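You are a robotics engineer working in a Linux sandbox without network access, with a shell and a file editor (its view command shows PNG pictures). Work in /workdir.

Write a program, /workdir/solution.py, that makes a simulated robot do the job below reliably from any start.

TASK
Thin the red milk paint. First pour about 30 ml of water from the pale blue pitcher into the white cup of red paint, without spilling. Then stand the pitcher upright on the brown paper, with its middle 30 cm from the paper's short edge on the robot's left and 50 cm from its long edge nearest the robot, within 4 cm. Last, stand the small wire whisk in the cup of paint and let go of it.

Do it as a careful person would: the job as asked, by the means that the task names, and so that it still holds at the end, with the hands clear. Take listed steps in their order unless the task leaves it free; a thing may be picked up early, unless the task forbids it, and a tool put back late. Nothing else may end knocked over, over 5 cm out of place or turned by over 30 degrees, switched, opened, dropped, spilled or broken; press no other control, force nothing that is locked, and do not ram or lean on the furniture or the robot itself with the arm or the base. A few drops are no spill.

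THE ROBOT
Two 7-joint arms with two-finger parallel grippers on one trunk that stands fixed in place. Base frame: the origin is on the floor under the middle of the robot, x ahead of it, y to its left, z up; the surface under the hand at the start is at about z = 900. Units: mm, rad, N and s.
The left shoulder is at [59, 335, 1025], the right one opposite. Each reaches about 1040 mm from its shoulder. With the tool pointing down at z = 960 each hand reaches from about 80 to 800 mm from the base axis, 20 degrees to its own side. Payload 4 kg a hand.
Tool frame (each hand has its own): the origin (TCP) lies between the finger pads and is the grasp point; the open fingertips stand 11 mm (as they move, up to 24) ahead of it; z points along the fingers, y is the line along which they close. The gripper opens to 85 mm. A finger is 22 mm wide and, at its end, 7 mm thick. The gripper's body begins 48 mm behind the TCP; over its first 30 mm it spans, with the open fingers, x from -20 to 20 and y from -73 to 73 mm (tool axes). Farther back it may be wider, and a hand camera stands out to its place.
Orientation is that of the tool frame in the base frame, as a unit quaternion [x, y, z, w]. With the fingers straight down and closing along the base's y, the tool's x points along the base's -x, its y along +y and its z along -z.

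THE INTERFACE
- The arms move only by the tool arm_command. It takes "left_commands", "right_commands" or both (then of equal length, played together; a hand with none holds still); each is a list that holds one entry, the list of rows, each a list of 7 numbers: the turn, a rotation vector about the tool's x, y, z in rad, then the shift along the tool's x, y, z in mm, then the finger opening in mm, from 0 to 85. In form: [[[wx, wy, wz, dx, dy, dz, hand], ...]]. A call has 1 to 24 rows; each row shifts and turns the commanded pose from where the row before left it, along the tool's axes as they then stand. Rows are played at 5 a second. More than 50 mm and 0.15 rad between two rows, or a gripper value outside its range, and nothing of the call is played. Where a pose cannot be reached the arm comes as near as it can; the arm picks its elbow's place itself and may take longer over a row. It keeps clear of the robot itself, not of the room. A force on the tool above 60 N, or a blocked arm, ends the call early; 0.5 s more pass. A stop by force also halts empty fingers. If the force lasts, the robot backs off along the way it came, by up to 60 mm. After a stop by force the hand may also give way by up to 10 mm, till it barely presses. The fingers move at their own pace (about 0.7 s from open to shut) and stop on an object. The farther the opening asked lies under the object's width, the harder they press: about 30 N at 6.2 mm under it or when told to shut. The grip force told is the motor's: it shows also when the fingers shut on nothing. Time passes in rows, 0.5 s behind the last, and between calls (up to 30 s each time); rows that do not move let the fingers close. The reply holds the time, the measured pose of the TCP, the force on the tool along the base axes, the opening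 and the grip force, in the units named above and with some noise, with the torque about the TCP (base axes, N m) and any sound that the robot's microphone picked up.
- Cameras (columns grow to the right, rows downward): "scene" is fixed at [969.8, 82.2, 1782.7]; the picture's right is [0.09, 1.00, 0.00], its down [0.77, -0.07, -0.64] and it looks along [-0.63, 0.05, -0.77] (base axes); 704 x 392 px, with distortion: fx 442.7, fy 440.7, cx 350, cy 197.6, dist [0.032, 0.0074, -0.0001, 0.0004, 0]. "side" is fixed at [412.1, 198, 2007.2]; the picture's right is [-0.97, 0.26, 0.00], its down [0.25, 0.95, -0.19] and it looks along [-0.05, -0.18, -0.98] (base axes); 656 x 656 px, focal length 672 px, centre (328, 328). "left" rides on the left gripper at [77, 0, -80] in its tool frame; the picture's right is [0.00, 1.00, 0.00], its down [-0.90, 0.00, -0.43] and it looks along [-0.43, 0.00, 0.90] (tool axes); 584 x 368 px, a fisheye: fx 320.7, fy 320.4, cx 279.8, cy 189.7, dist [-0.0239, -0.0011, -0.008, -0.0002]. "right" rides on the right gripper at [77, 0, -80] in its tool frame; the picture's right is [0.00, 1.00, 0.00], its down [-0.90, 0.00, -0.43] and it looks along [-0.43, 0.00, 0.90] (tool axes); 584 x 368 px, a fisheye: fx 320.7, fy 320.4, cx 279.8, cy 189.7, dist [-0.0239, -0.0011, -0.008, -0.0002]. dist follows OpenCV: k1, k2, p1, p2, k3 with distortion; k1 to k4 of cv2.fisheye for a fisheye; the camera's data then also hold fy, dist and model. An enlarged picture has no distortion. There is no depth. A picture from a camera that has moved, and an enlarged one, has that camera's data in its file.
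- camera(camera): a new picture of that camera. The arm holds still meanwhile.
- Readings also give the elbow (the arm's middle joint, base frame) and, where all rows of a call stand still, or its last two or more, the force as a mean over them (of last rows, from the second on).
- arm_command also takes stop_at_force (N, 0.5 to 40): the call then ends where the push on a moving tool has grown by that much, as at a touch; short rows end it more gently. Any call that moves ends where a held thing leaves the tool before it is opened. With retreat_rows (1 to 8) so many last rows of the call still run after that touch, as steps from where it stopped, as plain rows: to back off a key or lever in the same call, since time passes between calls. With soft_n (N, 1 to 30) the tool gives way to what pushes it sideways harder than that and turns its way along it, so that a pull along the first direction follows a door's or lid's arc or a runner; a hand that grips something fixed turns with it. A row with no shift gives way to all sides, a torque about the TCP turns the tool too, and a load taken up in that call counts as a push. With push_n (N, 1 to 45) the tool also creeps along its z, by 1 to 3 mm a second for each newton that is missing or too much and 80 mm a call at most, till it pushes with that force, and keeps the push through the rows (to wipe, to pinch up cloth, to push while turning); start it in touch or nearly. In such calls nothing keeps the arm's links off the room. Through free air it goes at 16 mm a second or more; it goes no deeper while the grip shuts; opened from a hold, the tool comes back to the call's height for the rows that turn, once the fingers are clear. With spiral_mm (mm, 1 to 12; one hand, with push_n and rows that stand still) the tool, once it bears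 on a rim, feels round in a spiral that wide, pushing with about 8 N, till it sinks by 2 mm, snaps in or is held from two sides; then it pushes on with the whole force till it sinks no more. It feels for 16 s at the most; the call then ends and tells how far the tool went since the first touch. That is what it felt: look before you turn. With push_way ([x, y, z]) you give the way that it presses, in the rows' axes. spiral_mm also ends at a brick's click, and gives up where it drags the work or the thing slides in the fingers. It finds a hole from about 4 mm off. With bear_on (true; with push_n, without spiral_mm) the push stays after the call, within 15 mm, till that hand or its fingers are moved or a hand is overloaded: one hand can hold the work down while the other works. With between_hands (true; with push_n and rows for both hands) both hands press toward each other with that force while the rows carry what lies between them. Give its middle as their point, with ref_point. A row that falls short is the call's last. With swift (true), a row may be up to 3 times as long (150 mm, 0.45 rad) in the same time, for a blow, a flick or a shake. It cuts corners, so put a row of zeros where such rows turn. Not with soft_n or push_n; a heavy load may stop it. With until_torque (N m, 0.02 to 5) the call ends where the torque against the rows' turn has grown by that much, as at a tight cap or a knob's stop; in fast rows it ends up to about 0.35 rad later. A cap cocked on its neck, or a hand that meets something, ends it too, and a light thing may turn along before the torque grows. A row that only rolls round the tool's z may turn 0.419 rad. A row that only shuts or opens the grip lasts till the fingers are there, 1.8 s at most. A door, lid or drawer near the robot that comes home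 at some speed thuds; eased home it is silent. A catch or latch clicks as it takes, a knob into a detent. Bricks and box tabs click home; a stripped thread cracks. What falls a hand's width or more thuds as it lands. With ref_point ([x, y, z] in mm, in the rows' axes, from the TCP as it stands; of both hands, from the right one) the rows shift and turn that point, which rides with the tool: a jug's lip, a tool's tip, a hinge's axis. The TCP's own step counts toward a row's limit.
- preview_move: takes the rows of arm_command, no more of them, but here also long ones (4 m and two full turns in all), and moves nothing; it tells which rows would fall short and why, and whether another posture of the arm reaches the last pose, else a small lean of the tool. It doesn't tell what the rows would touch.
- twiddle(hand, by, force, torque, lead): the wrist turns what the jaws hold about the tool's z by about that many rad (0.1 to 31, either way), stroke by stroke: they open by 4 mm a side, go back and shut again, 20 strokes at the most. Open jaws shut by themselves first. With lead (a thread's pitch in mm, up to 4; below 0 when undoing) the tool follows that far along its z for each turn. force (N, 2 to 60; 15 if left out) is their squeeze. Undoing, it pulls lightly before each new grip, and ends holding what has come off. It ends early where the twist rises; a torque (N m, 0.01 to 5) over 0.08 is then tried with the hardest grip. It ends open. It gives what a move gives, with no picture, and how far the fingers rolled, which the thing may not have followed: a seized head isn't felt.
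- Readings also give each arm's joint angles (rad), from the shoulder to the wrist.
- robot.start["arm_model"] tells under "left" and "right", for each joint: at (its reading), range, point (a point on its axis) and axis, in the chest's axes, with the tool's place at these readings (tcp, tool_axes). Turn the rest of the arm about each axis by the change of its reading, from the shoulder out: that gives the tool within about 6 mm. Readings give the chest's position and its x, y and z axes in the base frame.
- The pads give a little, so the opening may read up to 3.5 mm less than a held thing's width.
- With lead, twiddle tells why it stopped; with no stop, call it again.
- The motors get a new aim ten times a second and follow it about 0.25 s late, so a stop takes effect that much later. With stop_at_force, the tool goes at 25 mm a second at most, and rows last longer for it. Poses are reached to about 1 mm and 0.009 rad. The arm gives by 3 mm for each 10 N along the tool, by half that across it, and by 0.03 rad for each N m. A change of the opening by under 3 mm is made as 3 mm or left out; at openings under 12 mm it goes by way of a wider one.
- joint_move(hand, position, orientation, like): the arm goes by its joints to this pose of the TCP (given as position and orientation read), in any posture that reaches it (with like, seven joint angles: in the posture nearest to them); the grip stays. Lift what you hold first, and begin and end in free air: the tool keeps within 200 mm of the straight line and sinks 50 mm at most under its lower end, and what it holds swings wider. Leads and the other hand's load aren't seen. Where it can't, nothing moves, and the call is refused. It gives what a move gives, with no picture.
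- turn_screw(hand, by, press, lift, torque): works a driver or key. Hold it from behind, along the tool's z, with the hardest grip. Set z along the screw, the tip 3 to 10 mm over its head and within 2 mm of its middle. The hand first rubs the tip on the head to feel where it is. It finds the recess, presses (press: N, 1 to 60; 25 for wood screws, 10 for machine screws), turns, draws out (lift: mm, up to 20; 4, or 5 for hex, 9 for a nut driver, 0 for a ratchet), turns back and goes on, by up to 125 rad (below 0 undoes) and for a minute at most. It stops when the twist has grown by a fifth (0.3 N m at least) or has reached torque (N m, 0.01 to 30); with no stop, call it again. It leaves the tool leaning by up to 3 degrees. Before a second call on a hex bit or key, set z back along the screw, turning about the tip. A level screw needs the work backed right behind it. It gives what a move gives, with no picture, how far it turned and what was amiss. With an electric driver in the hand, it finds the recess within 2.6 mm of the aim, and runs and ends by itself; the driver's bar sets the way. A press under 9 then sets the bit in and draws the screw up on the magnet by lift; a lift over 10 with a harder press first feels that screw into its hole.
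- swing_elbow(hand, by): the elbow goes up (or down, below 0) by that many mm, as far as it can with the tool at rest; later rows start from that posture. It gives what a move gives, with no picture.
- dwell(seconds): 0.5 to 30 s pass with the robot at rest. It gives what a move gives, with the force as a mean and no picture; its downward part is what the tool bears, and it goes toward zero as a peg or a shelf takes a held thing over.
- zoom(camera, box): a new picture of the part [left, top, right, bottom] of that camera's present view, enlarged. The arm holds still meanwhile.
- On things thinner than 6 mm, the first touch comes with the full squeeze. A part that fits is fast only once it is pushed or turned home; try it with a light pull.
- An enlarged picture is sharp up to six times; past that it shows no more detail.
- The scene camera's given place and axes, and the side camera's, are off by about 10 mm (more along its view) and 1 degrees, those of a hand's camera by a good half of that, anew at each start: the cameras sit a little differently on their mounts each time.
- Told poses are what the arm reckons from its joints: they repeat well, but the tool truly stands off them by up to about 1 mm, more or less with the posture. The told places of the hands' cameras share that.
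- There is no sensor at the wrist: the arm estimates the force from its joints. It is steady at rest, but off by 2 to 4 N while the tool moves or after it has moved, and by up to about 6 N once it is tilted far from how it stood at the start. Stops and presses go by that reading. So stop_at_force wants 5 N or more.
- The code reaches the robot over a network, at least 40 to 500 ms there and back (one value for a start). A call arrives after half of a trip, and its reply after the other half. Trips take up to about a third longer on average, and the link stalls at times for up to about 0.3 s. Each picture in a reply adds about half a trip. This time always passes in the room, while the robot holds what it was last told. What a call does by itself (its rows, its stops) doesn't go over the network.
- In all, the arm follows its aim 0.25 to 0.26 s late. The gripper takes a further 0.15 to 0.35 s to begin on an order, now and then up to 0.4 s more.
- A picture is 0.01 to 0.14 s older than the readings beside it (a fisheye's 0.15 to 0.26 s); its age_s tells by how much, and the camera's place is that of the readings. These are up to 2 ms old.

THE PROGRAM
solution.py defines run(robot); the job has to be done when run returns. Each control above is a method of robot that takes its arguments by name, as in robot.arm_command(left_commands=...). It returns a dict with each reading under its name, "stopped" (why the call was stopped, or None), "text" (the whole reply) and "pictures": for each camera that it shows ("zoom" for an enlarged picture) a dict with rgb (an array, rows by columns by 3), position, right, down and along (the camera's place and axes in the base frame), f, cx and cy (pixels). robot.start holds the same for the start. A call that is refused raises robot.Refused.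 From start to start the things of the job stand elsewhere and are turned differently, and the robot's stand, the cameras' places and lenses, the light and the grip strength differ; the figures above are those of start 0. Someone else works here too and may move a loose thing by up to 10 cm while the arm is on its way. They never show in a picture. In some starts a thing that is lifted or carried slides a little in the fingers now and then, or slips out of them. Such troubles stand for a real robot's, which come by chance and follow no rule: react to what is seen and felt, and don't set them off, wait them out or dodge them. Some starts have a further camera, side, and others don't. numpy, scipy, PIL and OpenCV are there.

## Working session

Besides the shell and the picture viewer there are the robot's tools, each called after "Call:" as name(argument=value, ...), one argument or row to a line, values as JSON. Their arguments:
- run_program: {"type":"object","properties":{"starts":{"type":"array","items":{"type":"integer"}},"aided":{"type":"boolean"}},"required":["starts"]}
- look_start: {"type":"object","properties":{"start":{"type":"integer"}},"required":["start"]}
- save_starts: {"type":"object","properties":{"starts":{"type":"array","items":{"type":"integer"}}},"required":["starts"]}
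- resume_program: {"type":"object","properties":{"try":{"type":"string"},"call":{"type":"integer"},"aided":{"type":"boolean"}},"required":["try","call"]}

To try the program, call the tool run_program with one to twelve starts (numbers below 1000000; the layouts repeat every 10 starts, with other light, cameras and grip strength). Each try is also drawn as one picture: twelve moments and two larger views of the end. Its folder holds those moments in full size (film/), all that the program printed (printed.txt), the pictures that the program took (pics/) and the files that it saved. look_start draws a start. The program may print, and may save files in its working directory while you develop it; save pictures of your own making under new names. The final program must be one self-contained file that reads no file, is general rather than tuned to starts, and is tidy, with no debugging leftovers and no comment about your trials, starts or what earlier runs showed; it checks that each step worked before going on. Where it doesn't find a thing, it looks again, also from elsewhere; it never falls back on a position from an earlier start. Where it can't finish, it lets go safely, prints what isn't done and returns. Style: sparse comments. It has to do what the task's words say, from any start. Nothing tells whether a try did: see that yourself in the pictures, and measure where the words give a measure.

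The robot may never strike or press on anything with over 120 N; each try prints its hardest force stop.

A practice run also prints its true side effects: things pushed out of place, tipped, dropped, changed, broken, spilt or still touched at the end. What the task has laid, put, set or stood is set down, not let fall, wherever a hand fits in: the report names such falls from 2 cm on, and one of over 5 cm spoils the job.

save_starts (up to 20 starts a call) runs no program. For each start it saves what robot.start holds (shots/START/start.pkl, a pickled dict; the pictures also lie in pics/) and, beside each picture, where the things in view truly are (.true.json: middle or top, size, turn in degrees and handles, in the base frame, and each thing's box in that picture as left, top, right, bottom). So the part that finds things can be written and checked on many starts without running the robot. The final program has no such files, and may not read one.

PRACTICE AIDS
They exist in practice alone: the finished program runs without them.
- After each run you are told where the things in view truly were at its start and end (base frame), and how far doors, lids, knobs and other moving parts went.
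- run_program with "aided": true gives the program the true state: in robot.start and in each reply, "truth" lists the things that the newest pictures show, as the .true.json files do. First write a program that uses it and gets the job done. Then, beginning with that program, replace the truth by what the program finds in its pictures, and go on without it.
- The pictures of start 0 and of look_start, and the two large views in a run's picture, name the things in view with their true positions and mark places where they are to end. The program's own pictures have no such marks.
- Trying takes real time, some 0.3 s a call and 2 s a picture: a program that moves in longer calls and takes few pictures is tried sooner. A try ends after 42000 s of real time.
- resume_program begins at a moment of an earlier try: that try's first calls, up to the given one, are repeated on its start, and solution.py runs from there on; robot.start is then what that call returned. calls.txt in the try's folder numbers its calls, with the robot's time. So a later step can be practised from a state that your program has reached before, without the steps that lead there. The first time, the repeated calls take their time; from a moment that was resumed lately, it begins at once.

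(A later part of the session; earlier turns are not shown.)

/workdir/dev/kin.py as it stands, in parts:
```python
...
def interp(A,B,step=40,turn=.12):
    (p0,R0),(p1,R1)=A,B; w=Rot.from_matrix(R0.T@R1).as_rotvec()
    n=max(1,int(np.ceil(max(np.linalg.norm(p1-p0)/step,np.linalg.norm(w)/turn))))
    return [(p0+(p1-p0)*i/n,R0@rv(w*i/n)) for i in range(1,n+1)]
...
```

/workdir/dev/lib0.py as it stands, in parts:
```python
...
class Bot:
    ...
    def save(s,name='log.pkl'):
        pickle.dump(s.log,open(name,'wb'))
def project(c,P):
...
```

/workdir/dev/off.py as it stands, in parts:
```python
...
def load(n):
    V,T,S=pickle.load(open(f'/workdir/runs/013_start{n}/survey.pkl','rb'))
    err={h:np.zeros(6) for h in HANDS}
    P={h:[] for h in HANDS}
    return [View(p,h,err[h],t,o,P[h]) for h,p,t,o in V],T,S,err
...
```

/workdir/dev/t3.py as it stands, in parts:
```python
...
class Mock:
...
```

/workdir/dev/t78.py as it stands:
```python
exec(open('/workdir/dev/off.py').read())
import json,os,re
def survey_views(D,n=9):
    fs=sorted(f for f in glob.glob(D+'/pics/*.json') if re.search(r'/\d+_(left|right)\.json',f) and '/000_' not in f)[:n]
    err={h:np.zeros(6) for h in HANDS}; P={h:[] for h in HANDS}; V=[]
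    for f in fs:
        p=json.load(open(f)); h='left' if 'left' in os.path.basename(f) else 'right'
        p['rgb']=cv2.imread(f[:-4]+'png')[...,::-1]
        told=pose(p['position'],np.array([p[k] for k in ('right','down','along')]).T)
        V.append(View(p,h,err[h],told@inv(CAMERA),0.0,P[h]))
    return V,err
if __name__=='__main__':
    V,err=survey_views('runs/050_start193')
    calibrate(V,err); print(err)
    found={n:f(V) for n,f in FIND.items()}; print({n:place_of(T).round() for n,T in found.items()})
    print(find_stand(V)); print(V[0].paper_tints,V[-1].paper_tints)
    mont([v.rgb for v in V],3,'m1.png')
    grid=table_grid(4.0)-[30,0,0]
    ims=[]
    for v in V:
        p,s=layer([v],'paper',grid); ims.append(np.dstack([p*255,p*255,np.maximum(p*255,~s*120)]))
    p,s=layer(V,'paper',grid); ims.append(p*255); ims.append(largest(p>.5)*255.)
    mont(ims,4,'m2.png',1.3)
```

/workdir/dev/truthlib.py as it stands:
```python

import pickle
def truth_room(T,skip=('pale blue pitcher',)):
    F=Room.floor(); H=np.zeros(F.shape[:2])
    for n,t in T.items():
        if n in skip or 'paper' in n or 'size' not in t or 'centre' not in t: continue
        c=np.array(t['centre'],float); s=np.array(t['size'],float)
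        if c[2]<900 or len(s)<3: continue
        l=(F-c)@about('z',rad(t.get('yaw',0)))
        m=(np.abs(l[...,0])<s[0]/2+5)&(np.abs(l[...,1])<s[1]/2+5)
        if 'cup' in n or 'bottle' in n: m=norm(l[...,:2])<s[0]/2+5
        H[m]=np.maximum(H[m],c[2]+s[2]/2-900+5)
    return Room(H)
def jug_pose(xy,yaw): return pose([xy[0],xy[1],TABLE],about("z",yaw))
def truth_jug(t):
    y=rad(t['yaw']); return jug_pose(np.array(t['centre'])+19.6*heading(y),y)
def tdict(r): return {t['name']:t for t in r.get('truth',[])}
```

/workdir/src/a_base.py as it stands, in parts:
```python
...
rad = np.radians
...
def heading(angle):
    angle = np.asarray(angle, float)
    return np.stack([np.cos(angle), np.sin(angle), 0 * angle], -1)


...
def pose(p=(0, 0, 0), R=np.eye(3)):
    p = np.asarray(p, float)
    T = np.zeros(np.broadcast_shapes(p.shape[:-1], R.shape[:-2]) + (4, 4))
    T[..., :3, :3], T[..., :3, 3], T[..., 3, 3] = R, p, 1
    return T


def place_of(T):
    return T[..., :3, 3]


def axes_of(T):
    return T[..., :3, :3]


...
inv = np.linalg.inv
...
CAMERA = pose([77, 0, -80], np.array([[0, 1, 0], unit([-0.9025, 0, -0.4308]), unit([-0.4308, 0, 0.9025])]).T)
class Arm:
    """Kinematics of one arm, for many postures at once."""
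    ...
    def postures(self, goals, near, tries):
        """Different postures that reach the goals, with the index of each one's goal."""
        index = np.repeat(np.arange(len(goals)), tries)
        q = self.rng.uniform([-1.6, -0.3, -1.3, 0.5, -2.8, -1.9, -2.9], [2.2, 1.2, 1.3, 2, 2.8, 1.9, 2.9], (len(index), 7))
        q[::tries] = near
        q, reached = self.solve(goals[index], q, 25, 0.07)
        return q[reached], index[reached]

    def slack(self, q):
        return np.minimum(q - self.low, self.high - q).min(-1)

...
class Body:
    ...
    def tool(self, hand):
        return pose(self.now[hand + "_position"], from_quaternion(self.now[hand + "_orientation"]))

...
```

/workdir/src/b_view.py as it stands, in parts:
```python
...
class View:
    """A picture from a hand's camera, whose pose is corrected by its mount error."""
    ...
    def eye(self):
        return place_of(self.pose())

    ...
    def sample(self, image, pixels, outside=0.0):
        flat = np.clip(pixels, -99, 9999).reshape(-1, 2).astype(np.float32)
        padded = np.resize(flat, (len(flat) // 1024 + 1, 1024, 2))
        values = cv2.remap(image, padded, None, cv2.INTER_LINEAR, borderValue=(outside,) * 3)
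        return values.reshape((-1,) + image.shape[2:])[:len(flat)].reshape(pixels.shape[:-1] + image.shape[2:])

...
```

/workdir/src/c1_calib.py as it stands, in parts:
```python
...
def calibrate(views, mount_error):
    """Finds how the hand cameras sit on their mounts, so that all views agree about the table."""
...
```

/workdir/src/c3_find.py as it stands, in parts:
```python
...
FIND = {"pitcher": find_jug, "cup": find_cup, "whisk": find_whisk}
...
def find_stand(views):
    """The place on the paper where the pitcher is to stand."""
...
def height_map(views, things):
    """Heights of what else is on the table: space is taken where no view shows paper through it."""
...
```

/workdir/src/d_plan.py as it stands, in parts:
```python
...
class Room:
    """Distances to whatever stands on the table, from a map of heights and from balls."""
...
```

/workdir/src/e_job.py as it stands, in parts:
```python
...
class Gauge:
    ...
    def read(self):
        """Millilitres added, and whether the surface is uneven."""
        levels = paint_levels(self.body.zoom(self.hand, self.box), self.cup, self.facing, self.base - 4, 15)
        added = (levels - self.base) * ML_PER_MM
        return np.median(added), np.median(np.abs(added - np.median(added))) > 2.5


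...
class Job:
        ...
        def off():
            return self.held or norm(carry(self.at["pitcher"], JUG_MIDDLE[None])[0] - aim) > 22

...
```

View /workdir/dev/m1.png

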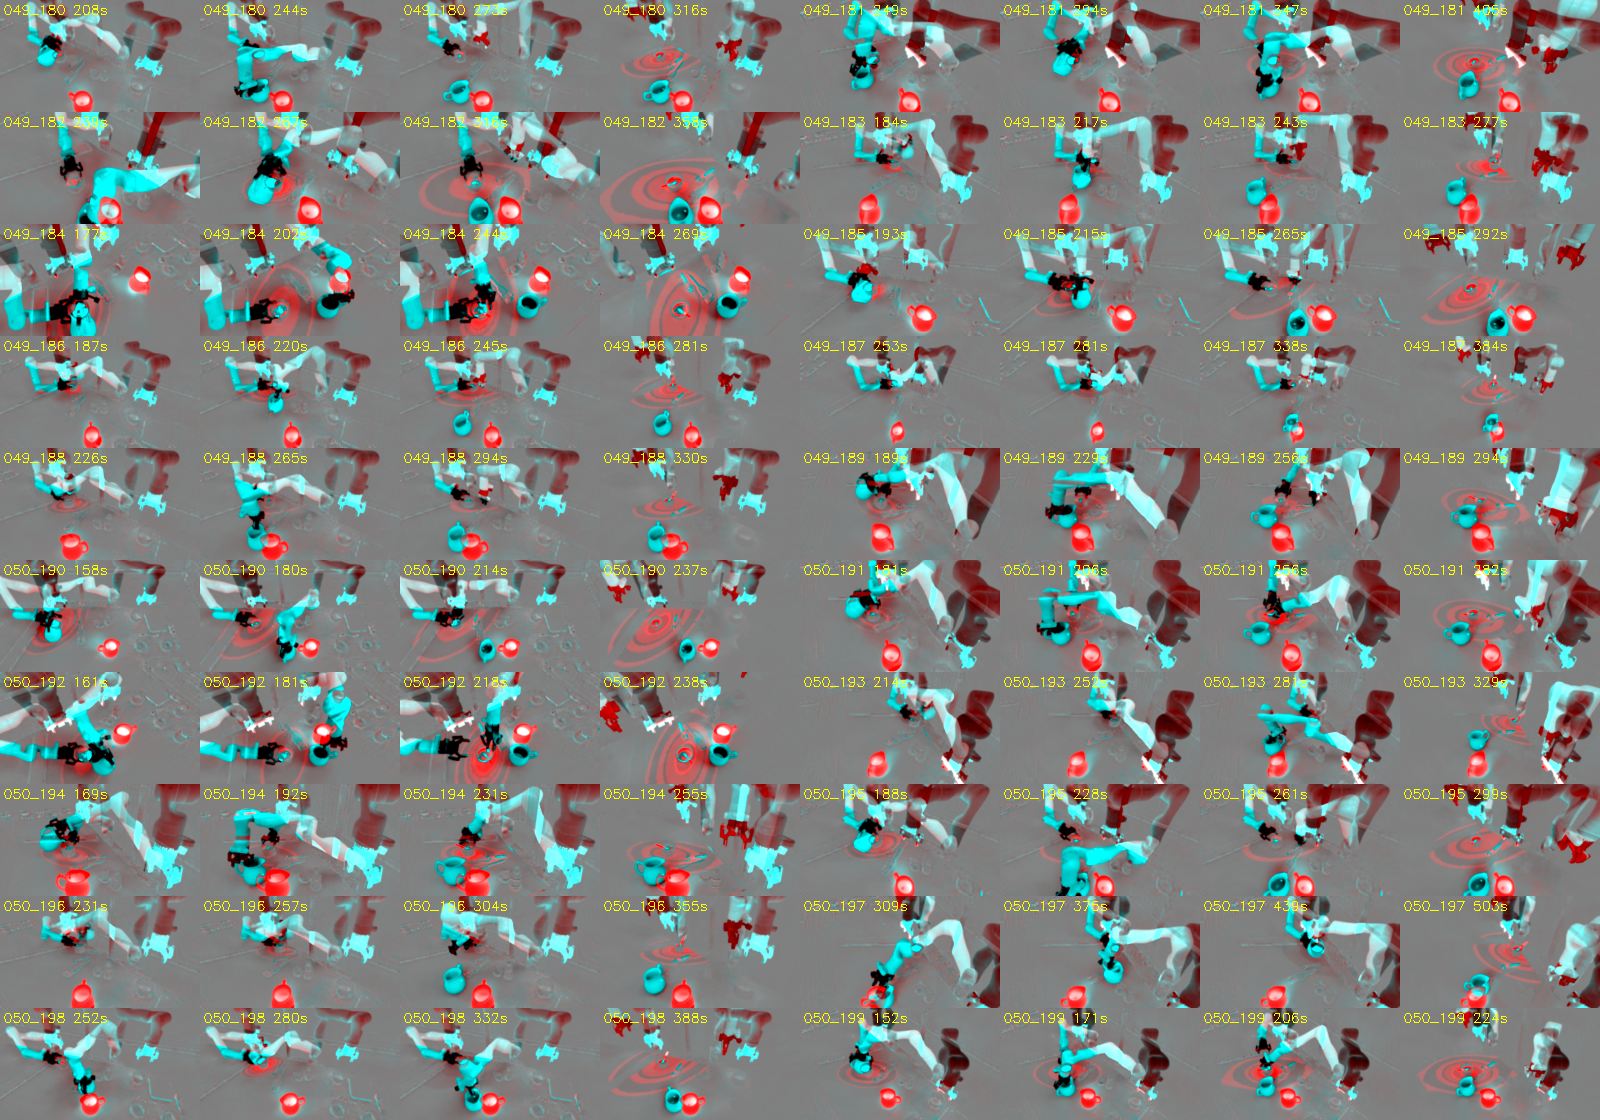

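```bash
cd /workdir && for D in runs/041_*; do echo "== $D: $(grep -h ' X ' $D/out.txt | cut -c9-22 | tr '\n' '|')"; done | cut -c1-260; for D in runs/048_*; do echo == $D; grep ' X ' $D/out.txt | cut -c1-150 | sed -n '1,2p;10,11p;15,17p'; done; sed -n 30,76p dev/e13.py | cut -c1-220
```

```text
== runs/041_start401: mode 0 0.0 ([5|97 37 -13.8 ([|15 32 -20.1 ([|55 27 -25.0 ([|14 26 -25.0 ([|12 27 -17.6 ([|12 26 -21.3 ([|14 30 -22.2 ([|23 26 -17.8 ([|
== runs/041_start412: mode 1 0.0 ([5|48 52 -4.3|51 39 -1.2|37 39 -1.6|42 54 -3.5|50 51 -3.5|49 47 -3.7|34 51 -3.7|43 38 -1.6|
== runs/041_start424: mode 2 0.0 ([4|45 39 -6.9|36 35 -7.8|36 34 -8.5|33 37 -9.4|36 36 -10.8|35 34 -11.0|33 35 -11.4|23 31 -10.8|
== runs/041_start439: mode 3 0.0 ([5|in -5.7|34 99 -8.3 ([5|144 118 -14.2 |28 101 -16.0 (|18 87 -16.5 ([|17 71 -14.7 ([|9 77 -14.7 ([5|25 107 -12.6 (|16 76 -11.0 ([|
== runs/041_start442: mode 0 0.5 ([5|138 42 -23.1 (|31 64 -19.2 ([|14 28 -22.0 ([|26 32 27.9 ([5|61 27 -15.6 ([|60 27 77.7 ([5|13 27 77.7 ([5|12 31 77.7 ([5|
== runs/041_start454: mode 1 0.0 ([4|54 41 -0.9|35 50 -4.4|40 38 -3.2|37 37 -3.9|38 45 -7.8|37 35 -5.3|40 38 -6.0|42 50 -2.8|
== runs/041_start469: mode 2 0.0 ([5|44 47 -5.1|39 34 -5.3|34 33 -7.1|34 33 -6.9|34 35 -7.8|36 36 -7.8|33 33 -8.2|33 33 -8.7|
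== runs/041_start471: mode 3 0.0 ([5|in -6.0|21 125 -1.8 ([|20 129 -4.4 ([|20 131 -6.6 ([|23 93 -6.4 ([5|18 86 -6.4 ([5|11 121 -7.8 ([|23 116 -11.0 (|19 110 -16.3 (|
== runs/041_start484: mode 0 -0.2 ([|57 35 -12.2 ([|84 33 -20.1 ([|24 28 -19.9 ([|25 25 -18.8 ([|39 28 77.7 ([5|11 22 77.7 ([5|122 29 66.4 ([|46 23 73.5 ([5|
== runs/041_start499: mode 1 0.0 ([5|65 50 -4.6|37 51 -5.0|52 51 -6.4|54 42 -5.0|40 39 -3.5|48 48 -8.2|33 50 -7.6|38 50 -8.5|
== runs/041_start501: mode 2 0.0 ([5|45 41 -5.1|34 34 -5.1|34 34 -6.4|33 36 -6.4|36 34 -7.1|35 34 -8.3|35 33 -7.5|20 32 -7.1|
== runs/041_start512: mode 3 0.0 ([5|in -6.6|20 114 -11.7 (|17 131 7.8 ([5|21 93 10.1 ([5|29 105 16.9 ([|26 77 8.0 ([52|110 146 15.4 (|17 100 9.1 ([5|14 105 17.0 ([|
== runs/048_start910
 95.1 X zero 0.13 -0.56
109.1 X near -0.45
153.2 X whisk 0 11/1.5 0.9 10/2.2 12/1.9 1.4 11/2.1 2/1.8 up 1.60 5/2.9 10/2.0 3/1.8 2/1.8 back 1.29
174.5 X whisk 1 7/4.3 1.6 9/2.2 13/2.0 1.0 10/2.1 2/1.9 up 1.46 6/3.0 9/2.2 4/1.8 2/1.8 back 1.46
246.3 X rest 5.21
269.9 X jug 5.30
288.1 X jug 0 20/8.6 3.6 2/2.4 down 4.14 3/3.7 5/1.7 2/1.8 up 4.28
== runs/048_start912
 89.8 X zero 0.04 -0.00
100.0 X near -0.01
132.8 X whisk 0 7/0.9 0.8 9/1.1 22/1.6 1.3 15/1.5 2/1.6 up 0.91 11/1.8 8/1.7 4/1.8 1/1.6 back 2.02
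148.4 X whisk 1 6/2.9 1.4 5/1.1 11/1.4 1.0 9/1.5 2/1.6 up 1.66 7/1.9 9/2.0 4/1.6 1/1.6 back 0.75
202.7 X rest -1.27
223.9 X jug -1.17
238.4 X jug 0 26/6.9 -0.6 2/1.6 down -0.40 2/2.5 8/1.9 2/1.6 up -0.60
== runs/048_start915
 90.8 X zero -0.17 -0.59
101.3 X near -0.29
137.1 X whisk 0 13/1.1 1.3 23/1.5 23/1.8 2.1 8/1.6 2/1.7 up 0.82 6/2.1 8/1.9 3/1.6 1/1.6 back 2.00
154.3 X whisk 1 5/3.4 2.0 6/1.4 11/1.9 2.2 7/1.6 2/1.7 up 1.64 5/2.1 7/1.8 3/1.7 1/1.6 back 2.81
214.5 X rest 2.25
234.4 X jug 3.10
248.9 X jug 0 18/6.8 3.4 2/1.8 down 3.12 5/2.8 5/1.5 2/1.6 up 2.70
== runs/048_start919
 95.0 X zero -0.30 -0.63
108.7 X near -1.28
153.1 X whisk 0 15/1.5 0.7 17/2.3 15/2.0 0.7 9/2.1 2/1.8 up 0.48 7/3.2 12/2.2 4/1.8 1/1.8 back -0.67
174.1 X whisk 1 7/4.3 -0.0 10/2.1 10/1.8 -0.0 10/2.1 2/1.8 up 0.13 8/3.2 13/2.1 7/1.8 2/1.8 back -0.26
244.2 X rest 0.98
266.3 X jug 2.12
284.1 X jug 0 17/8.2 2.4 2/2.2 down 2.40 9/3.8 9/1.6 3/2.0 up 4.32
    return g,az[k],roll[k]
def hold_pose(cup,az,kind,pitch,depth=0):
    d=-heading(az); z=d*np.cos(pitch)-UP*np.sin(pitch); y=np.cross(d,UP); R=np.array([np.cross(y,z),y,z]).T
    if kind=='press':
        contact=np.r_[cup[:2],TABLE+75]-24*d
        return pose(contact+R@np.array([11,0,-2.]),R)
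    R=rotation(-d*rad(TAPER))@R
    return pose(np.r_[cup[:2],TABLE+72+depth]-53*y,R)
def cupstate(b,tag,cam='right',box=None):
    r=b.call('zoom',camera=cam,box=box) if box else b.call('camera',camera=cam); c=tdict(r).get('paint cup',{}); w=tdict(r).get('mini whisk',{}); p=tdict(r).get('pale blue pitcher',{})
    print(tag,b.now['time'],'cup',c.get('centre'),c.get('tilt'),c.get('yaw'),'F',b.force('right'),b.opening('right'),'jug',p.get('tilt'),'whisk',w.get('centre'),w.get('tilt'))
    LOG.append((tag,b.now['time'],r['pictures'],b.tool('right'),b.tool('left'),tdict(r))); return r
def hold(b,cup,az,kind,pitch,room,force):
    hand='right'; arm=b.arms[hand]; H=hold_pose(cup,az,kind,pitch)
    over=shifted(H,35*UP); high=shifted(H,170*UP+60*heading(az))
    q,i,e=reach_plan(b,hand,np.concatenate([high[None],blend(high,H,5)])[:,None],room.changed(cup,70,0))
    k=best(np.where(e>0,e,-99),10); travel(b,hand,q[k],-e[k],room)
    if kind!='press': b.set_fingers(hand,26)
    print(b.follow(hand,[over],step=25)); cupstate(b,'over')
    if kind=='press':
        b.follow(hand,[shifted(H,3*UP)],step=8); b.wait(.5); f0=b.force(hand)[2]
        for k in range(12):
            b.shift(hand,-1.5*UP,2); print('  ',k,np.round(place_of(b.tool(hand))-place_of(H),1),b.force(hand))
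            if b.force(hand)[2]-f0>force: break
        H=shifted(H,(3-1.5*(k+1))*UP)
    else:
        print(b.follow(hand,[H],step=8)); b.set_fingers(hand,0); cupstate(b,'shut')
        if force: b.shift(hand,-force*UP,1)
    cupstate(b,'held'); return H
def watch(b,tag,n):
    out=[]
    for i in range(n):
        r=b.call('arm_command',right_commands=[[[0,0,0,0,0,0,b.asked['right']]]]); c=tdict(b.call('camera',camera='right')).get('paint cup',{})
        out.append('%.1f:%d,%d,%d/%d/%d'%(r['time'],*c['centre'],c['tilt'],c['yaw']))
        if c['tilt']>8: print(tag,*out); raise SystemExit
    print(tag,b.opening('right'),*out)
def unhold(b,H,kind,az):
    hand='right'; watch(b,'before',1)
    if kind=='press':
        b.shift(hand,(place_of(b.tool(hand))[2]-place_of(H)[2]+PRESS_UP)*UP,1.); watch(b,'eased',6)
    else:
        o0=b.opening(hand)
        for o in RELEASE: b.set_fingers(hand,o0+o); watch(b,'open +%d'%o,5)
    b.follow(hand,[shifted(H,40*UP)],step=4); watch(b,'lifted',3)
    b.follow(hand,[shifted(H,60*UP+70*heading(az))],step=15); cupstate(b,'away')
PRESS_UP=3
LOG=[]; WLEAN=0; TAPER=6; RELEASE=[14,20]
```

```bash
cd /workdir && cat > dev/t82.py <<'E'
exec(open('/workdir/dev/off.py').read())
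import json,os
CUP={0:(358,-216),1:(502,-71),2:(521,-184),3:(195,-198),4:(498,-144),5:(357,-229),6:(225,-186),7:(247,-120),8:(291,-153),9:(524,-175)}
def stain(D,k=-1):
    n=int(D.split('start')[1]); fs=sorted(glob.glob(D+'/film/*.png')); p=json.load(open(D+'/pics/000_scene.json'))
    p['rgb']=cv2.imread(D+'/pics/000_scene.png')[...,::-1]; v=View(p,'scene',np.zeros(6),np.eye(4),0,[])
    W,H=v.size; s=min(640/W,400/H); off=np.array([(640-W*s)/2,(400-H*s)/2])
    r=np.arange(70,420,5.); a=rad(np.arange(0,360,1.))
    P=np.r_[CUP[n%10],900]+r[:,None,None]*heading(a)
    px=v.project(P)*s+off
    A,B=[v.sample(cv2.GaussianBlur(cv2.imread(f)[...,::-1].astype(np.float32),(0,0),1),px)+.5 for f in (fs[0],fs[k])]
    d=np.log(B/A); rg=d[...,0]-d[...,1]
    la=np.log(A); u=la[...,0]-la[...,1]; w=la[...,1]-la[...,2]
    on=(P[...,0]>200+50*(n%10==7))&(P[...,0]<870)&(P[...,1]<300)&(A[...,1]>20)
    ok=on&(np.abs(u-np.median(u[on]))<.04)&(np.abs(w-np.median(w[on]))<.05)&(np.abs(d[...,1])<.2)&(np.abs(rg)<.2)
    prof=np.array([np.median(x[m]) if m.sum()>8 else np.nan for x,m in zip(rg,ok)])
    prof=np.interp(r,r[np.isfinite(prof)],prof[np.isfinite(prof)])
    return (prof*2*np.pi*r*5).sum()/1000,prof
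if __name__=='__main__':
  for pat in sys.argv[1:]:
    print(pat,' '.join('%s:%.1f'%(D.split('start')[1],stain(D)[0]) for D in sorted(glob.glob('runs/'+pat+'*'))))
E
python3 dev/t82.py 038 040 041 042 043 044 045 047 048 049 050
```

```text
038 140:-1.8 141:11.4 142:8.5 143:-1.0 144:5.6 145:5.4 146:13.7 147:11.8 148:10.4 149:-0.5
040 150:-13.7 151:7.2 152:6.4 153:11.9 154:8.5 155:4.3 156:12.4 157:8.2 158:5.3 159:7.5
041 401:6.9 412:15.2 424:15.1 439:26.2 442:20.9 454:12.1 469:6.4 471:21.0 484:10.4 499:18.0 501:8.1 512:28.6
042 160:9.8 161:8.2 162:6.6 163:6.8 164:6.1 165:8.9 166:9.8 167:8.8 168:4.3 169:10.5
043 170:9.8 171:-1.2 172:11.4 173:11.6 174:9.9 175:6.8 176:10.3 177:8.2 178:9.6 179:8.0
044 601:12.8 612:9.4 624:5.7 639:2.6 645:15.2 658:25.6 661:14.9 672:28.6 684:38.5 699:12.7 700:10.7 717:28.1
045 722:20.1 732:34.4 742:27.7 752:-0.0 762:30.6 772:9.6 782:11.1 792:14.1 802:17.6 812:29.3 822:20.4 832:14.1
047 900:6.5 901:6.6 902:7.1 903:8.1 904:6.5 905:10.0 906:10.9 907:6.7 908:3.0 909:6.8
048 910:-0.5 912:-0.0 915:0.1 919:-0.3
049 180:6.0 181:4.9 182:8.9 183:7.2 184:6.7 185:8.4 186:9.4 187:6.5 188:3.8 189:5.7
050 190:9.1 191:6.4 192:8.3 193:5.8 194:5.3 195:6.7 196:6.0 197:7.9 198:6.8 199:7.4
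```

```bash
cd /workdir && sed -n 62,112p runs/050_start198/calls.txt | tr '\n' ';'; python3 - <<'E'
from PIL import Image, ImageDraw
import glob,os
d='runs/050_start198/pics/'
names=[f for f in sorted(glob.glob(d+'*_left.png')) if 60<int(os.path.basename(f)[:3])<140]; print([os.path.basename(f) for f in names])
names=names[:12]
W=Image.new('RGB',(438*4,276*3))
for i,n in enumerate(names):
    im=Image.open(n).convert('RGB').resize((438,276)); ImageDraw.Draw(im).text((5,5),os.path.basename(n),fill='yellow')
    W.paste(im,(438*(i%4),276*(i//4)))
W.save('dev/m1.png')
E
```

```text
62 153.3 s arm_command;63 154.2 s arm_command;64 155.2 s arm_command;65 156.1 s arm_command;66 157.0 s arm_command;67 158.6 s arm_command;68 174.2 s joint_move;69 175.3 s arm_command;70 176.7 s arm_command;71 176.9 s camera;72 178.4 s arm_command;73 178.6 s camera;74 181.6 s arm_command;75 183.3 s arm_command;76 185.5 s arm_command;77 187.4 s arm_command;78 187.7 s camera;79 189.8 s arm_command;80 192.6 s arm_command;81 194.3 s dwell;82 196.5 s arm_command;83 199.4 s arm_command;84 204.2 s dwell;85 206.4 s arm_command;86 209.0 s joint_move;87 209.2 s camera;88 211.4 s joint_move;89 211.7 s camera;90 213.8 s joint_move;91 214.0 s camera;92 238.1 s joint_move;93 240.0 s arm_command;94 241.3 s arm_command;95 241.6 s camera;96 243.0 s arm_command;97 243.3 s camera;98 246.3 s arm_command;99 247.9 s arm_command;100 250.1 s arm_command;101 252.0 s arm_command;102 252.3 s camera;103 254.1 s arm_command;104 259.3 s arm_command;105 259.5 s camera;106 265.6 s arm_command;107 265.8 s camera;108 270.3 s arm_command;109 270.6 s camera;110 272.5 s arm_command;111 272.8 s camera;112 273.1 s zoom;['089_left.png', '091_left.png', '097_left.png', '108_left.png', '110_left.png', '112_left.png', '117_left.png', '119_left.png',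 '125_left.png', '128_left.png', '131_left.png', '133_left.png']
```

View /workdir/dev/m1.png

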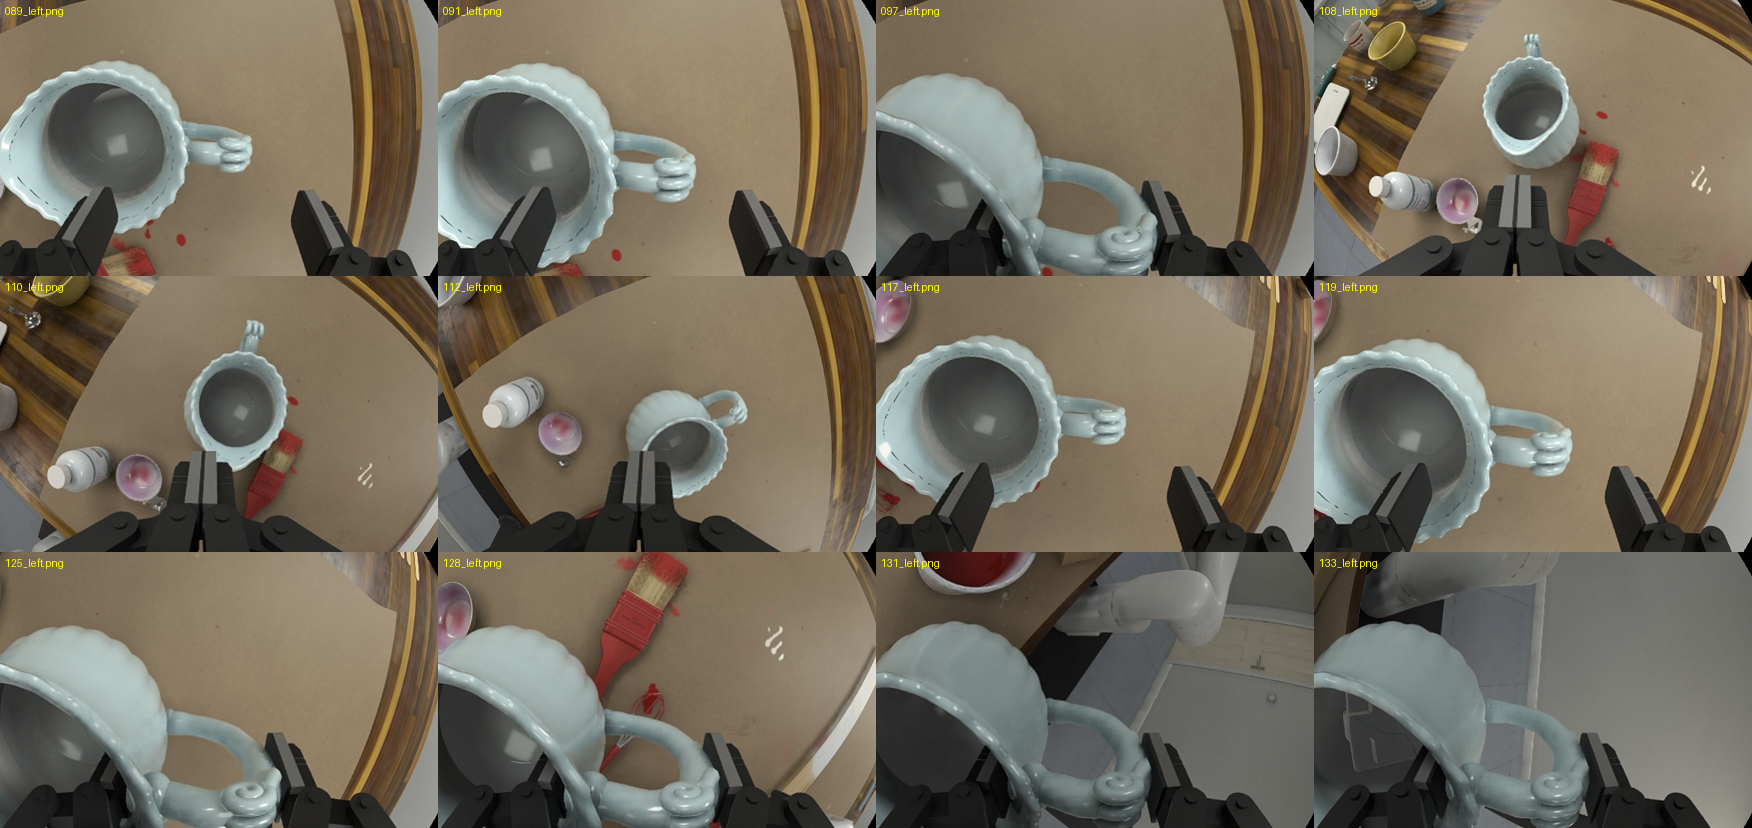

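```bash
cd /workdir && awk '{printf "%s:%s%s ", $1,int($2), substr($4,1,1)}' runs/050_start197/calls.txt | cut -c200-1500; echo; for r in 042_start167 043_start177 047_start907 049_start187; do echo == $r; grep -h -E "again|way |holds|travel left|slid" runs/$r/out.txt 2>/dev/null | cut -c1-130 | head -12; done; cat dev/mc.py | head -60
```

```text
89a 32:90a 33:91c 34:93a 35:94a 36:97a 37:98a 38:99a 39:102a 40:102c 41:103a 42:134j 43:135j 44:136j 45:137j 46:138a 47:139a 48:139c 49:140a 50:141c 51:143a 52:145a 53:147a 54:149a 55:149c 56:151a 57:152a 58:154a 59:156a 60:157a 61:160a 62:160c 63:161a 64:192j 65:193j 66:194j 67:195j 68:196a 69:197a 70:197c 71:199a 72:199c 73:201a 74:203a 75:205a 76:207a 77:207c 78:209a 79:210a 80:212a 81:214a 82:215a 83:218a 84:218c 85:219a 86:250j 87:251j 88:252j 89:253j 90:254a 91:256a 92:256c 93:257a 94:257c 95:260a 96:261a 97:263a 98:265a 99:265c 100:267a 101:268a 102:272a 103:273a 104:275a 105:276a 106:277c 107:278a 108:289j 109:290a 110:291a 111:291c 112:293a 113:293c 114:296a 115:297a 116:299a 117:302a 118:304a 119:307a 120:307c 121:309a 122:321j 123:323a 124:331j 125:332a 126:332c 127:334a 128:334c 129:336a 130:337d 131:338a 132:338a 133:339a 134:340a 135:341a 136:342a 137:342a 138:343a 139:345a 140:355j 141:357a 142:358a 143:358c 144:360a 145:360c 146:362a 147:364a 148:366a 149:368a 150:368c 151:370a 152:375a 153:375c 154:380a 155:381c 156:385a 157:385c 158:387a 159:387c 160:387z 161:390a 162:390z 163:391a 164:391z 165:392a 166:392z 167:393a 168:393z 169:394a 170:394z 171:395a 172:395z 173:396a 174:396z 175:397a 176:397z 177:398a 178:398z 179:400a 180:403d 181:403z 182:403z 183:403z 184:

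== 042_start167
 48.0 holds -171 [-60] [-0.18]
 48.0 holds -171 [-60] [0.18]
 48.0 holds 177 [-60] [0.13]
 48.0 holds -147 [-40] [0.03]
 48.0 holds 141 [-60] [0.2]
 48.0 holds -87 [-40] [-0.25]
 48.0 holds -27 [-30] [-0.43]
 82.4 travel left {'index': 2.0, 'ease': 0.27, 'cost': 0.23}
101.3 way pitcher {'swing': -0.84, 'ease': 0.62, 'cost': 0.02} open 59.5
125.6 holds 140 [-60] [0.18]
178.4 travel left {'index': 7.0, 'yaw': 32, 'ease': 0.71, 'cost': 0.51}
195.5 way pitcher {'yaw': 31, 'swing': -1.88, 'ease': 0.51, 'cost': 0.23} open 59.5
== 043_start177
== 047_start907
 49.3 X slide from [726.18 211.61 900.  ] -171
 62.8 travel left {'index': 5.0, 'ease': 0.26, 'cost': -0.77}
 81.8 X slid [-60.07   7.32   0.  ] -1
 81.8 holds -172 [-60] [0.06]
132.3 travel left {'index': 2.0, 'yaw': 32, 'ease': 0.9, 'cost': 0.6}
147.1 way pitcher {'yaw': 34, 'swing': -2.72, 'ease': 0.72, 'cost': 0.27} open 59.6
190.5 way pitcher {'swing': 2.72, 'ease': 0.86, 'cost': 0.33} open 59.6
230.9 travel left {'index': 1.0, 'handle': 165, 'roll': -25, 'ease': 0.27, 'cost': 0.24}
243.1 way whisk {'handle': -180, 'roll': 0, 'ease': 0.26, 'cost': 0.0} open 9.7
== 049_start187
import os; os.environ['OMP_NUM_THREADS']=os.environ['OPENBLAS_NUM_THREADS']='1'
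exec(open('/workdir/dev/joblib.py').read())
import io,contextlib,multiprocessing as mp
class Kin(Mock):
    def __init__(s):
        Mock.__init__(s,0); s.arms={h:Arm(s.start,h) for h in HANDS}; s.q={h:np.array(s.start[h+'_joint angles']) for h in HANDS}; s.open={h:85. for h in HANDS}; s.j=None; s.notes=[]
    def rep(s,h):
        T=s.arms[h].forward(s.q[h][None])[0][0]
        return {'stopped':None,h+'_position':place_of(T),h+'_orientation':quaternion(axes_of(T)),h+'_joint angles':s.q[h],h+'_opening':s.open[h]}
    def joint_move(s,hand,position,orientation,like): s.q[hand]=np.array(like); return s.rep(hand)
    def dwell(s,seconds): return {'stopped':None}
    def arm_command(s,left_commands=None,right_commands=None,**o):
        if left_commands and right_commands: return {**s.arm_command(left_commands),**s.arm_command(None,right_commands)}
        h='left' if left_commands else 'right'; T=s.arms[h].forward(s.q[h][None])[0][0]
        for r in (left_commands or right_commands)[0]:
            T=T@pose(r[3:6],rotation(np.array(r[:3]))); s.q[h]=s.arms[h].solve(T[None],s.q[h][None],3)[0][0]
            s.open[h]=r[6] or (60 if T[2,3]>960 else 10)
        return s.rep(h)
Job.confirm=lambda j,h,n:None
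Job.see_grip=lambda j:None
Job.check_grip=lambda j:None
Job.mind_grip=lambda j,strictly=True:None
Job.press=Job.keep_pressing=lambda j:None
Job.search=lambda j,*a:None
Body.look=lambda b,h:None
fit_shape=lambda *a:(None,1)
def meter(j,yaw):
    j.tilt=FIRST_TILT; j.tip(yaw,rad(74),.05); j.tip(yaw,FIRST_TILT,.05); j.poured=30
Job.meter=meter
_sd=Job.set_down
def sd(j,T):
    f=j.body.follow; j.body.follow=lambda h,w,st,**o:f(h,[T@j.grip] if 'stop_at_force' in o else w,st); _sd(j,T); del j.body.follow; print('put',end=' ')
Job.set_down=sd
_sl=Job.slide_jug
def sl(j):
    a=j.at['pitcher']; t=time.time(); _sl(j); b=j.at['pitcher']; print('slid',(place_of(b)-place_of(a))[:2].round(),D(angles_of(b)[0]-angles_of(a)[0]),'%.0fs'%(time.time()-t),end=' ')
Job.slide_jug=sl
def layout(k):
    r=np.random.default_rng(k); at,stand,H=R[100]; d=r.integers(-1,2,2)*50; d3=np.r_[d,0]
    H=ndimage.shift(H,d/10,order=0,mode='nearest'); room=Room(H); W=shifted(at['whisk'],d3)
    while True:
        yaw=r.uniform(-np.pi,np.pi); J=pose(np.r_[r.uniform([500,150],[710,340]),TABLE]+d3+19.6*heading(yaw),about('z',yaw)); C=pose(np.r_[r.uniform([190,-235],[530,-115]),TABLE]+d3)
        if room.including('whisk',W).gap(place_of(C)[None,None]+40*UP,np.zeros(1))>38 and norm(place_of(C)-carry(W,np.array([[x,0,0] for x in(-40,40,110)]))).min()>90: break
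    return dict(pitcher=J,cup=C,whisk=W),stand+d3,room,d
def one(k):
    at,stand,room,d=layout(k); t=time.time(); out=io.StringIO()
    def survey(j):
        j.at=dict(at); j.stand=stand; j.fixed=room
        for h in HANDS: j.rest(h)
    Job.survey=survey
    with contextlib.redirect_stdout(out): run(Kin())
    o=out.getvalue().replace('\n',' ').replace('Trying again: ','').replace('Done, with about 30 ml poured.','OK')
    s='%d d%s jug %s %d cup %s %.0fs %s'%(k,d,carry(at['pitcher'],np.array([[-19.6,0,0]]))[0,:2].round(),D(angles_of(at['pitcher'])[0]),place_of(at['cup'])[:2].round(),time.time()-t,o[:110]+' ... '+o[-150:] if len(o)>260 else o)
    print(s,flush=True)
if __name__=='__main__':
    with mp.Pool(2) as p: p.map(one,eval(sys.argv[1]),1)
```

View /workdir/runs/050_start197/film.png

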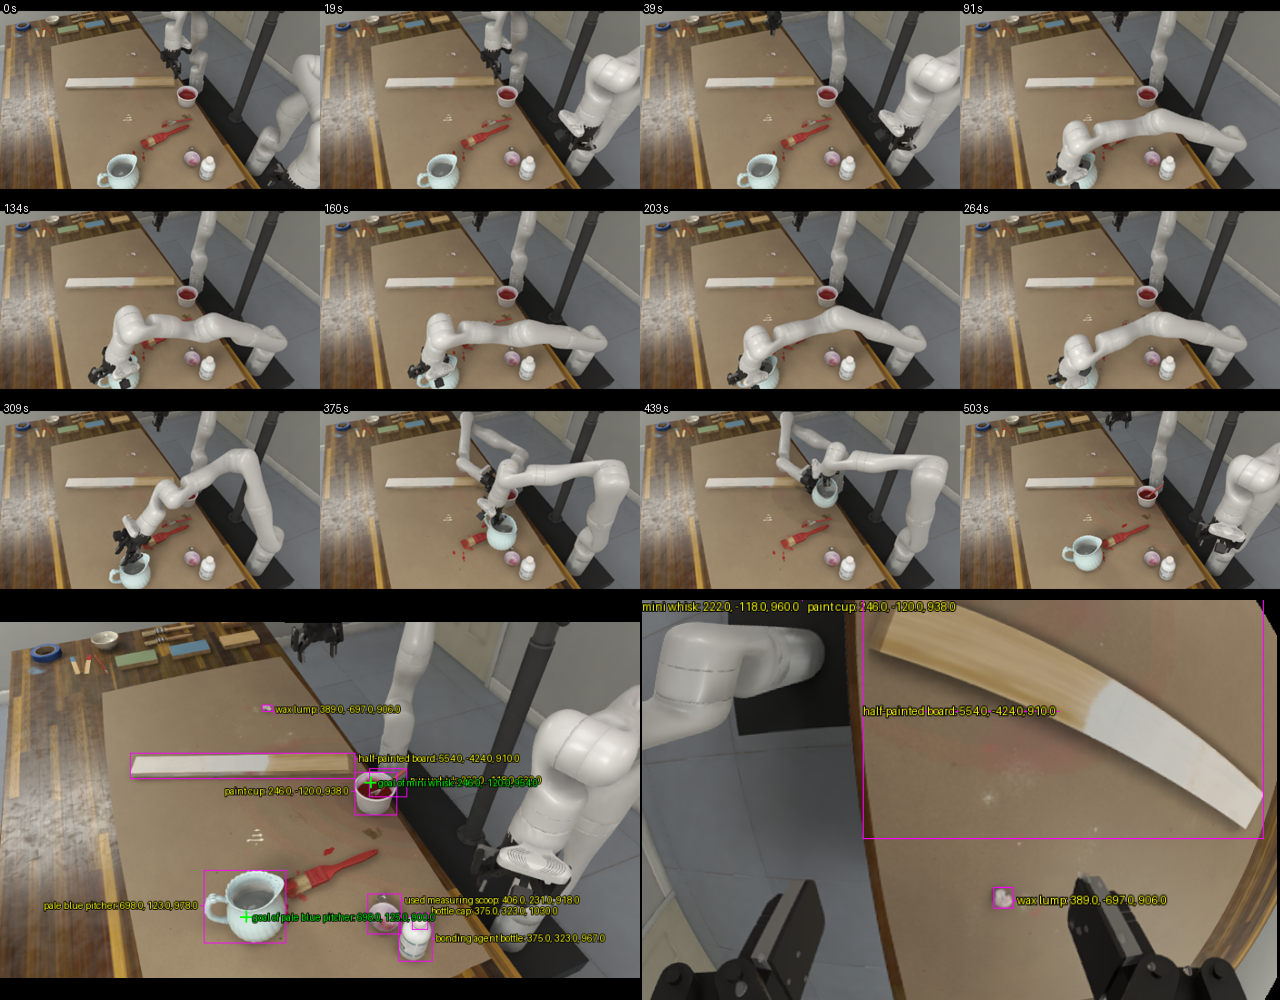

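```bash
cd /workdir && cat dev/joblib.py | head -30; ls runs/050_start197/pics | grep -E 'left.png' | sed -n 5,26p | tr '\n' ' '; cat > dev/t83.py <<'E'
__name__='x'; exec(open('/workdir/dev/joblib.py').read()); _R=R
src=open('/workdir/dev/t78.py').read().split('\n',1)[1]; exec(src)
D_='runs/050_start197'
V,err=survey_views(D_); calibrate(V,err)
at={n:f(V) for n,f in FIND.items()}; stand=find_stand(V); room=Room(height_map(V,at))
arm=Arm(Mock(0).start,'left')
fs=[f for f in sorted(glob.glob(D_+'/pics/*_left.json')) if 28<int(os.path.basename(f)[:3])<135]
for f in fs:
    p=json.load(open(f)); told=pose(p['position'],np.array([p[k] for k in ('right','down','along')]).T); tool=told@inv(CAMERA)
    q,_=arm.postures(tool[None],arm.at,80)
    g=inv(at['pitcher'])@tool
    print(os.path.basename(f),place_of(tool).round(),'grip',place_of(g).round(),'z',axes_of(g)[:,2].round(2),'n',len(q),'q4',np.round(np.median(q[:,3]),2) if len(q) else None,'slack',arm.slack(q).max().round(2) if len(q) else None)
E
python3 dev/t83.py
```

```text
exec(open('/workdir/dev/off.py').read()); exec(compile(open('/workdir/src/e_job.py').read(),'e_job','exec'))
sys.path.insert(0,'/workdir/dev'); from mock import Mock
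np.set_printoptions(linewidth=200,suppress=True,precision=2)
D=lambda a:np.round(np.degrees(wrap(np.array(a)))).astype(int)
R=pickle.load(open('/workdir/dev/rooms2.pkl','rb'))
def state(n,e):
    j=Job(Mock(n%10)); _,j.stand,H=R[100+n%10]; j.fixed=Room(H); j.at=dict(e['at']); j.held=e['held']; j.grip=e['grip']
    for h in HANDS:
        j.body.now[h+'_joint angles']=e['q'][h]; j.body.now[h+'_position']=place_of(e['tools'][h]); j.body.now[h+'_orientation']=quaternion(axes_of(e['tools'][h])); j.body.now[h+'_opening']=e['opening'][h]
    if e['bearing'] is not None: j.hold=Ways(bearing=e['bearing'])
    return j
def terms(arm,q,room,opening,fingers=True):
    balls = arm.balls(q, opening); keep = np.ones(len(BALL_RADII), bool); keep[:3], keep[FINGERS] = False, fingers
    return np.array([(arm.slack(q) - 0.08) / 0.25, (np.abs(q[:, 3]) - 0.2) / 0.4, (arm.own_gap(balls) - 25) / 50,(room.gap(balls[:, keep], BALL_RADII[keep]) - 8) / 30]).T
def deaths(arm,w,room):
    import collections
    st=(np.abs(np.diff(w.postures,axis=1)).sum(2)>0).sum(1); q=w.postures[:,-1]; T=terms(arm,q,room,60); c=collections.Counter()
    for k in range(len(st)):
        if w.ease[k]>0: c['ok']+=1; continue
        why='unreached' if T[k].min()>0 else ['slack%d'%np.minimum(q[k]-arm.low,arm.high-q[k]).argmin(),'stretch','own','room'][T[k].argmin()]
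        c[(int(st[k])//3*3,why)]+=1
    return sorted(c.items(),key=str)
011_left.png 033_left.png 035_left.png 042_left.png 050_left.png 060_left.png 062_left.png 068_left.png 077_left.png 086_left.png 088_left.png 094_left.png 102_left.png 111_left.png 113_left.png 119_left.png 126_left.png 132_left.png 135_left.png 142_left.png 168_left.png 170_left.png 033_left.json [ 780.  237. 1091.] grip [-57. -17. 191.] z [-0.25  0.22 -0.94] n 65 q4 0.33 slack 0.31
035_left.json [ 789.  231. 1064.] grip [-65. -10. 164.] z [-0.25  0.23 -0.94] n 68 q4 0.39 slack 0.38
042_left.json [ 808.  224. 1038.] grip [-82.   1. 138.] z [-0.26  0.22 -0.94] n 55 q4 0.31 slack 0.3
050_left.json [ 781.  237. 1082.] grip [-57. -17. 182.] z [-0.23  0.2  -0.95] n 61 q4 0.15 slack 0.15
060_left.json [ 781.  240. 1091.] grip [-58. -20. 191.] z [-0.25  0.22 -0.94] n 58 q4 0.26 slack 0.26
062_left.json [ 790.  235. 1063.] grip [-66. -13. 163.] z [-0.25  0.22 -0.94] n 65 q4 0.36 slack 0.35
068_left.json [ 809.  225. 1038.] grip [-83.  -0. 138.] z [-0.25  0.23 -0.94] n 54 q4 0.24 slack 0.24
077_left.json [ 783.  237. 1082.] grip [-59. -17. 182.] z [-0.22  0.23 -0.95] n 57 q4 0.1 slack 0.09
086_left.json [ 782.  239. 1091.] grip [-59. -19. 191.] z [-0.24  0.23 -0.94] n 55 q4 0.23 slack 0.24
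088_left.json [ 791.  232. 1063.] grip [-67. -11. 163.] z [-0.25  0.24 -0.94] n 69 q4 0.38 slack 0.37
094_left.json [ 809.  223. 1040.] grip [-83.   1. 140.] z [-0.25  0.23 -0.94] n 59 q4 0.24 slack 0.23
102_left.json [ 783.  237. 1082.] grip [-59. -16. 182.] z [-0.22  0.21 -0.95] n 58 q4 0.1 slack 0.08
111_left.json [ 786.  247. 1089.] grip [-63. -26. 189.] z [-0.23  0.34 -0.91] n 61 q4 0.32 slack 0.31
113_left.json [ 794.  237. 1062.] grip [-70. -14. 162.] z [-0.23  0.34 -0.91] n 67 q4 0.39 slack 0.38
119_left.json [ 812.  222. 1039.] grip [-85.   3. 139.] z [-0.23  0.34 -0.91] n 60 q4 0.28 slack 0.28
126_left.json [ 794.  230. 1057.] grip [-69.  -8. 157.] z [-0.18  0.32 -0.93] n 58 q4 0.1 slack 0.08
132_left.json [ 775.  215. 1095.] grip [-47.   4. 195.] z [-0.64  0.05 -0.77] n 66 q4 1.17 slack 1.15
```

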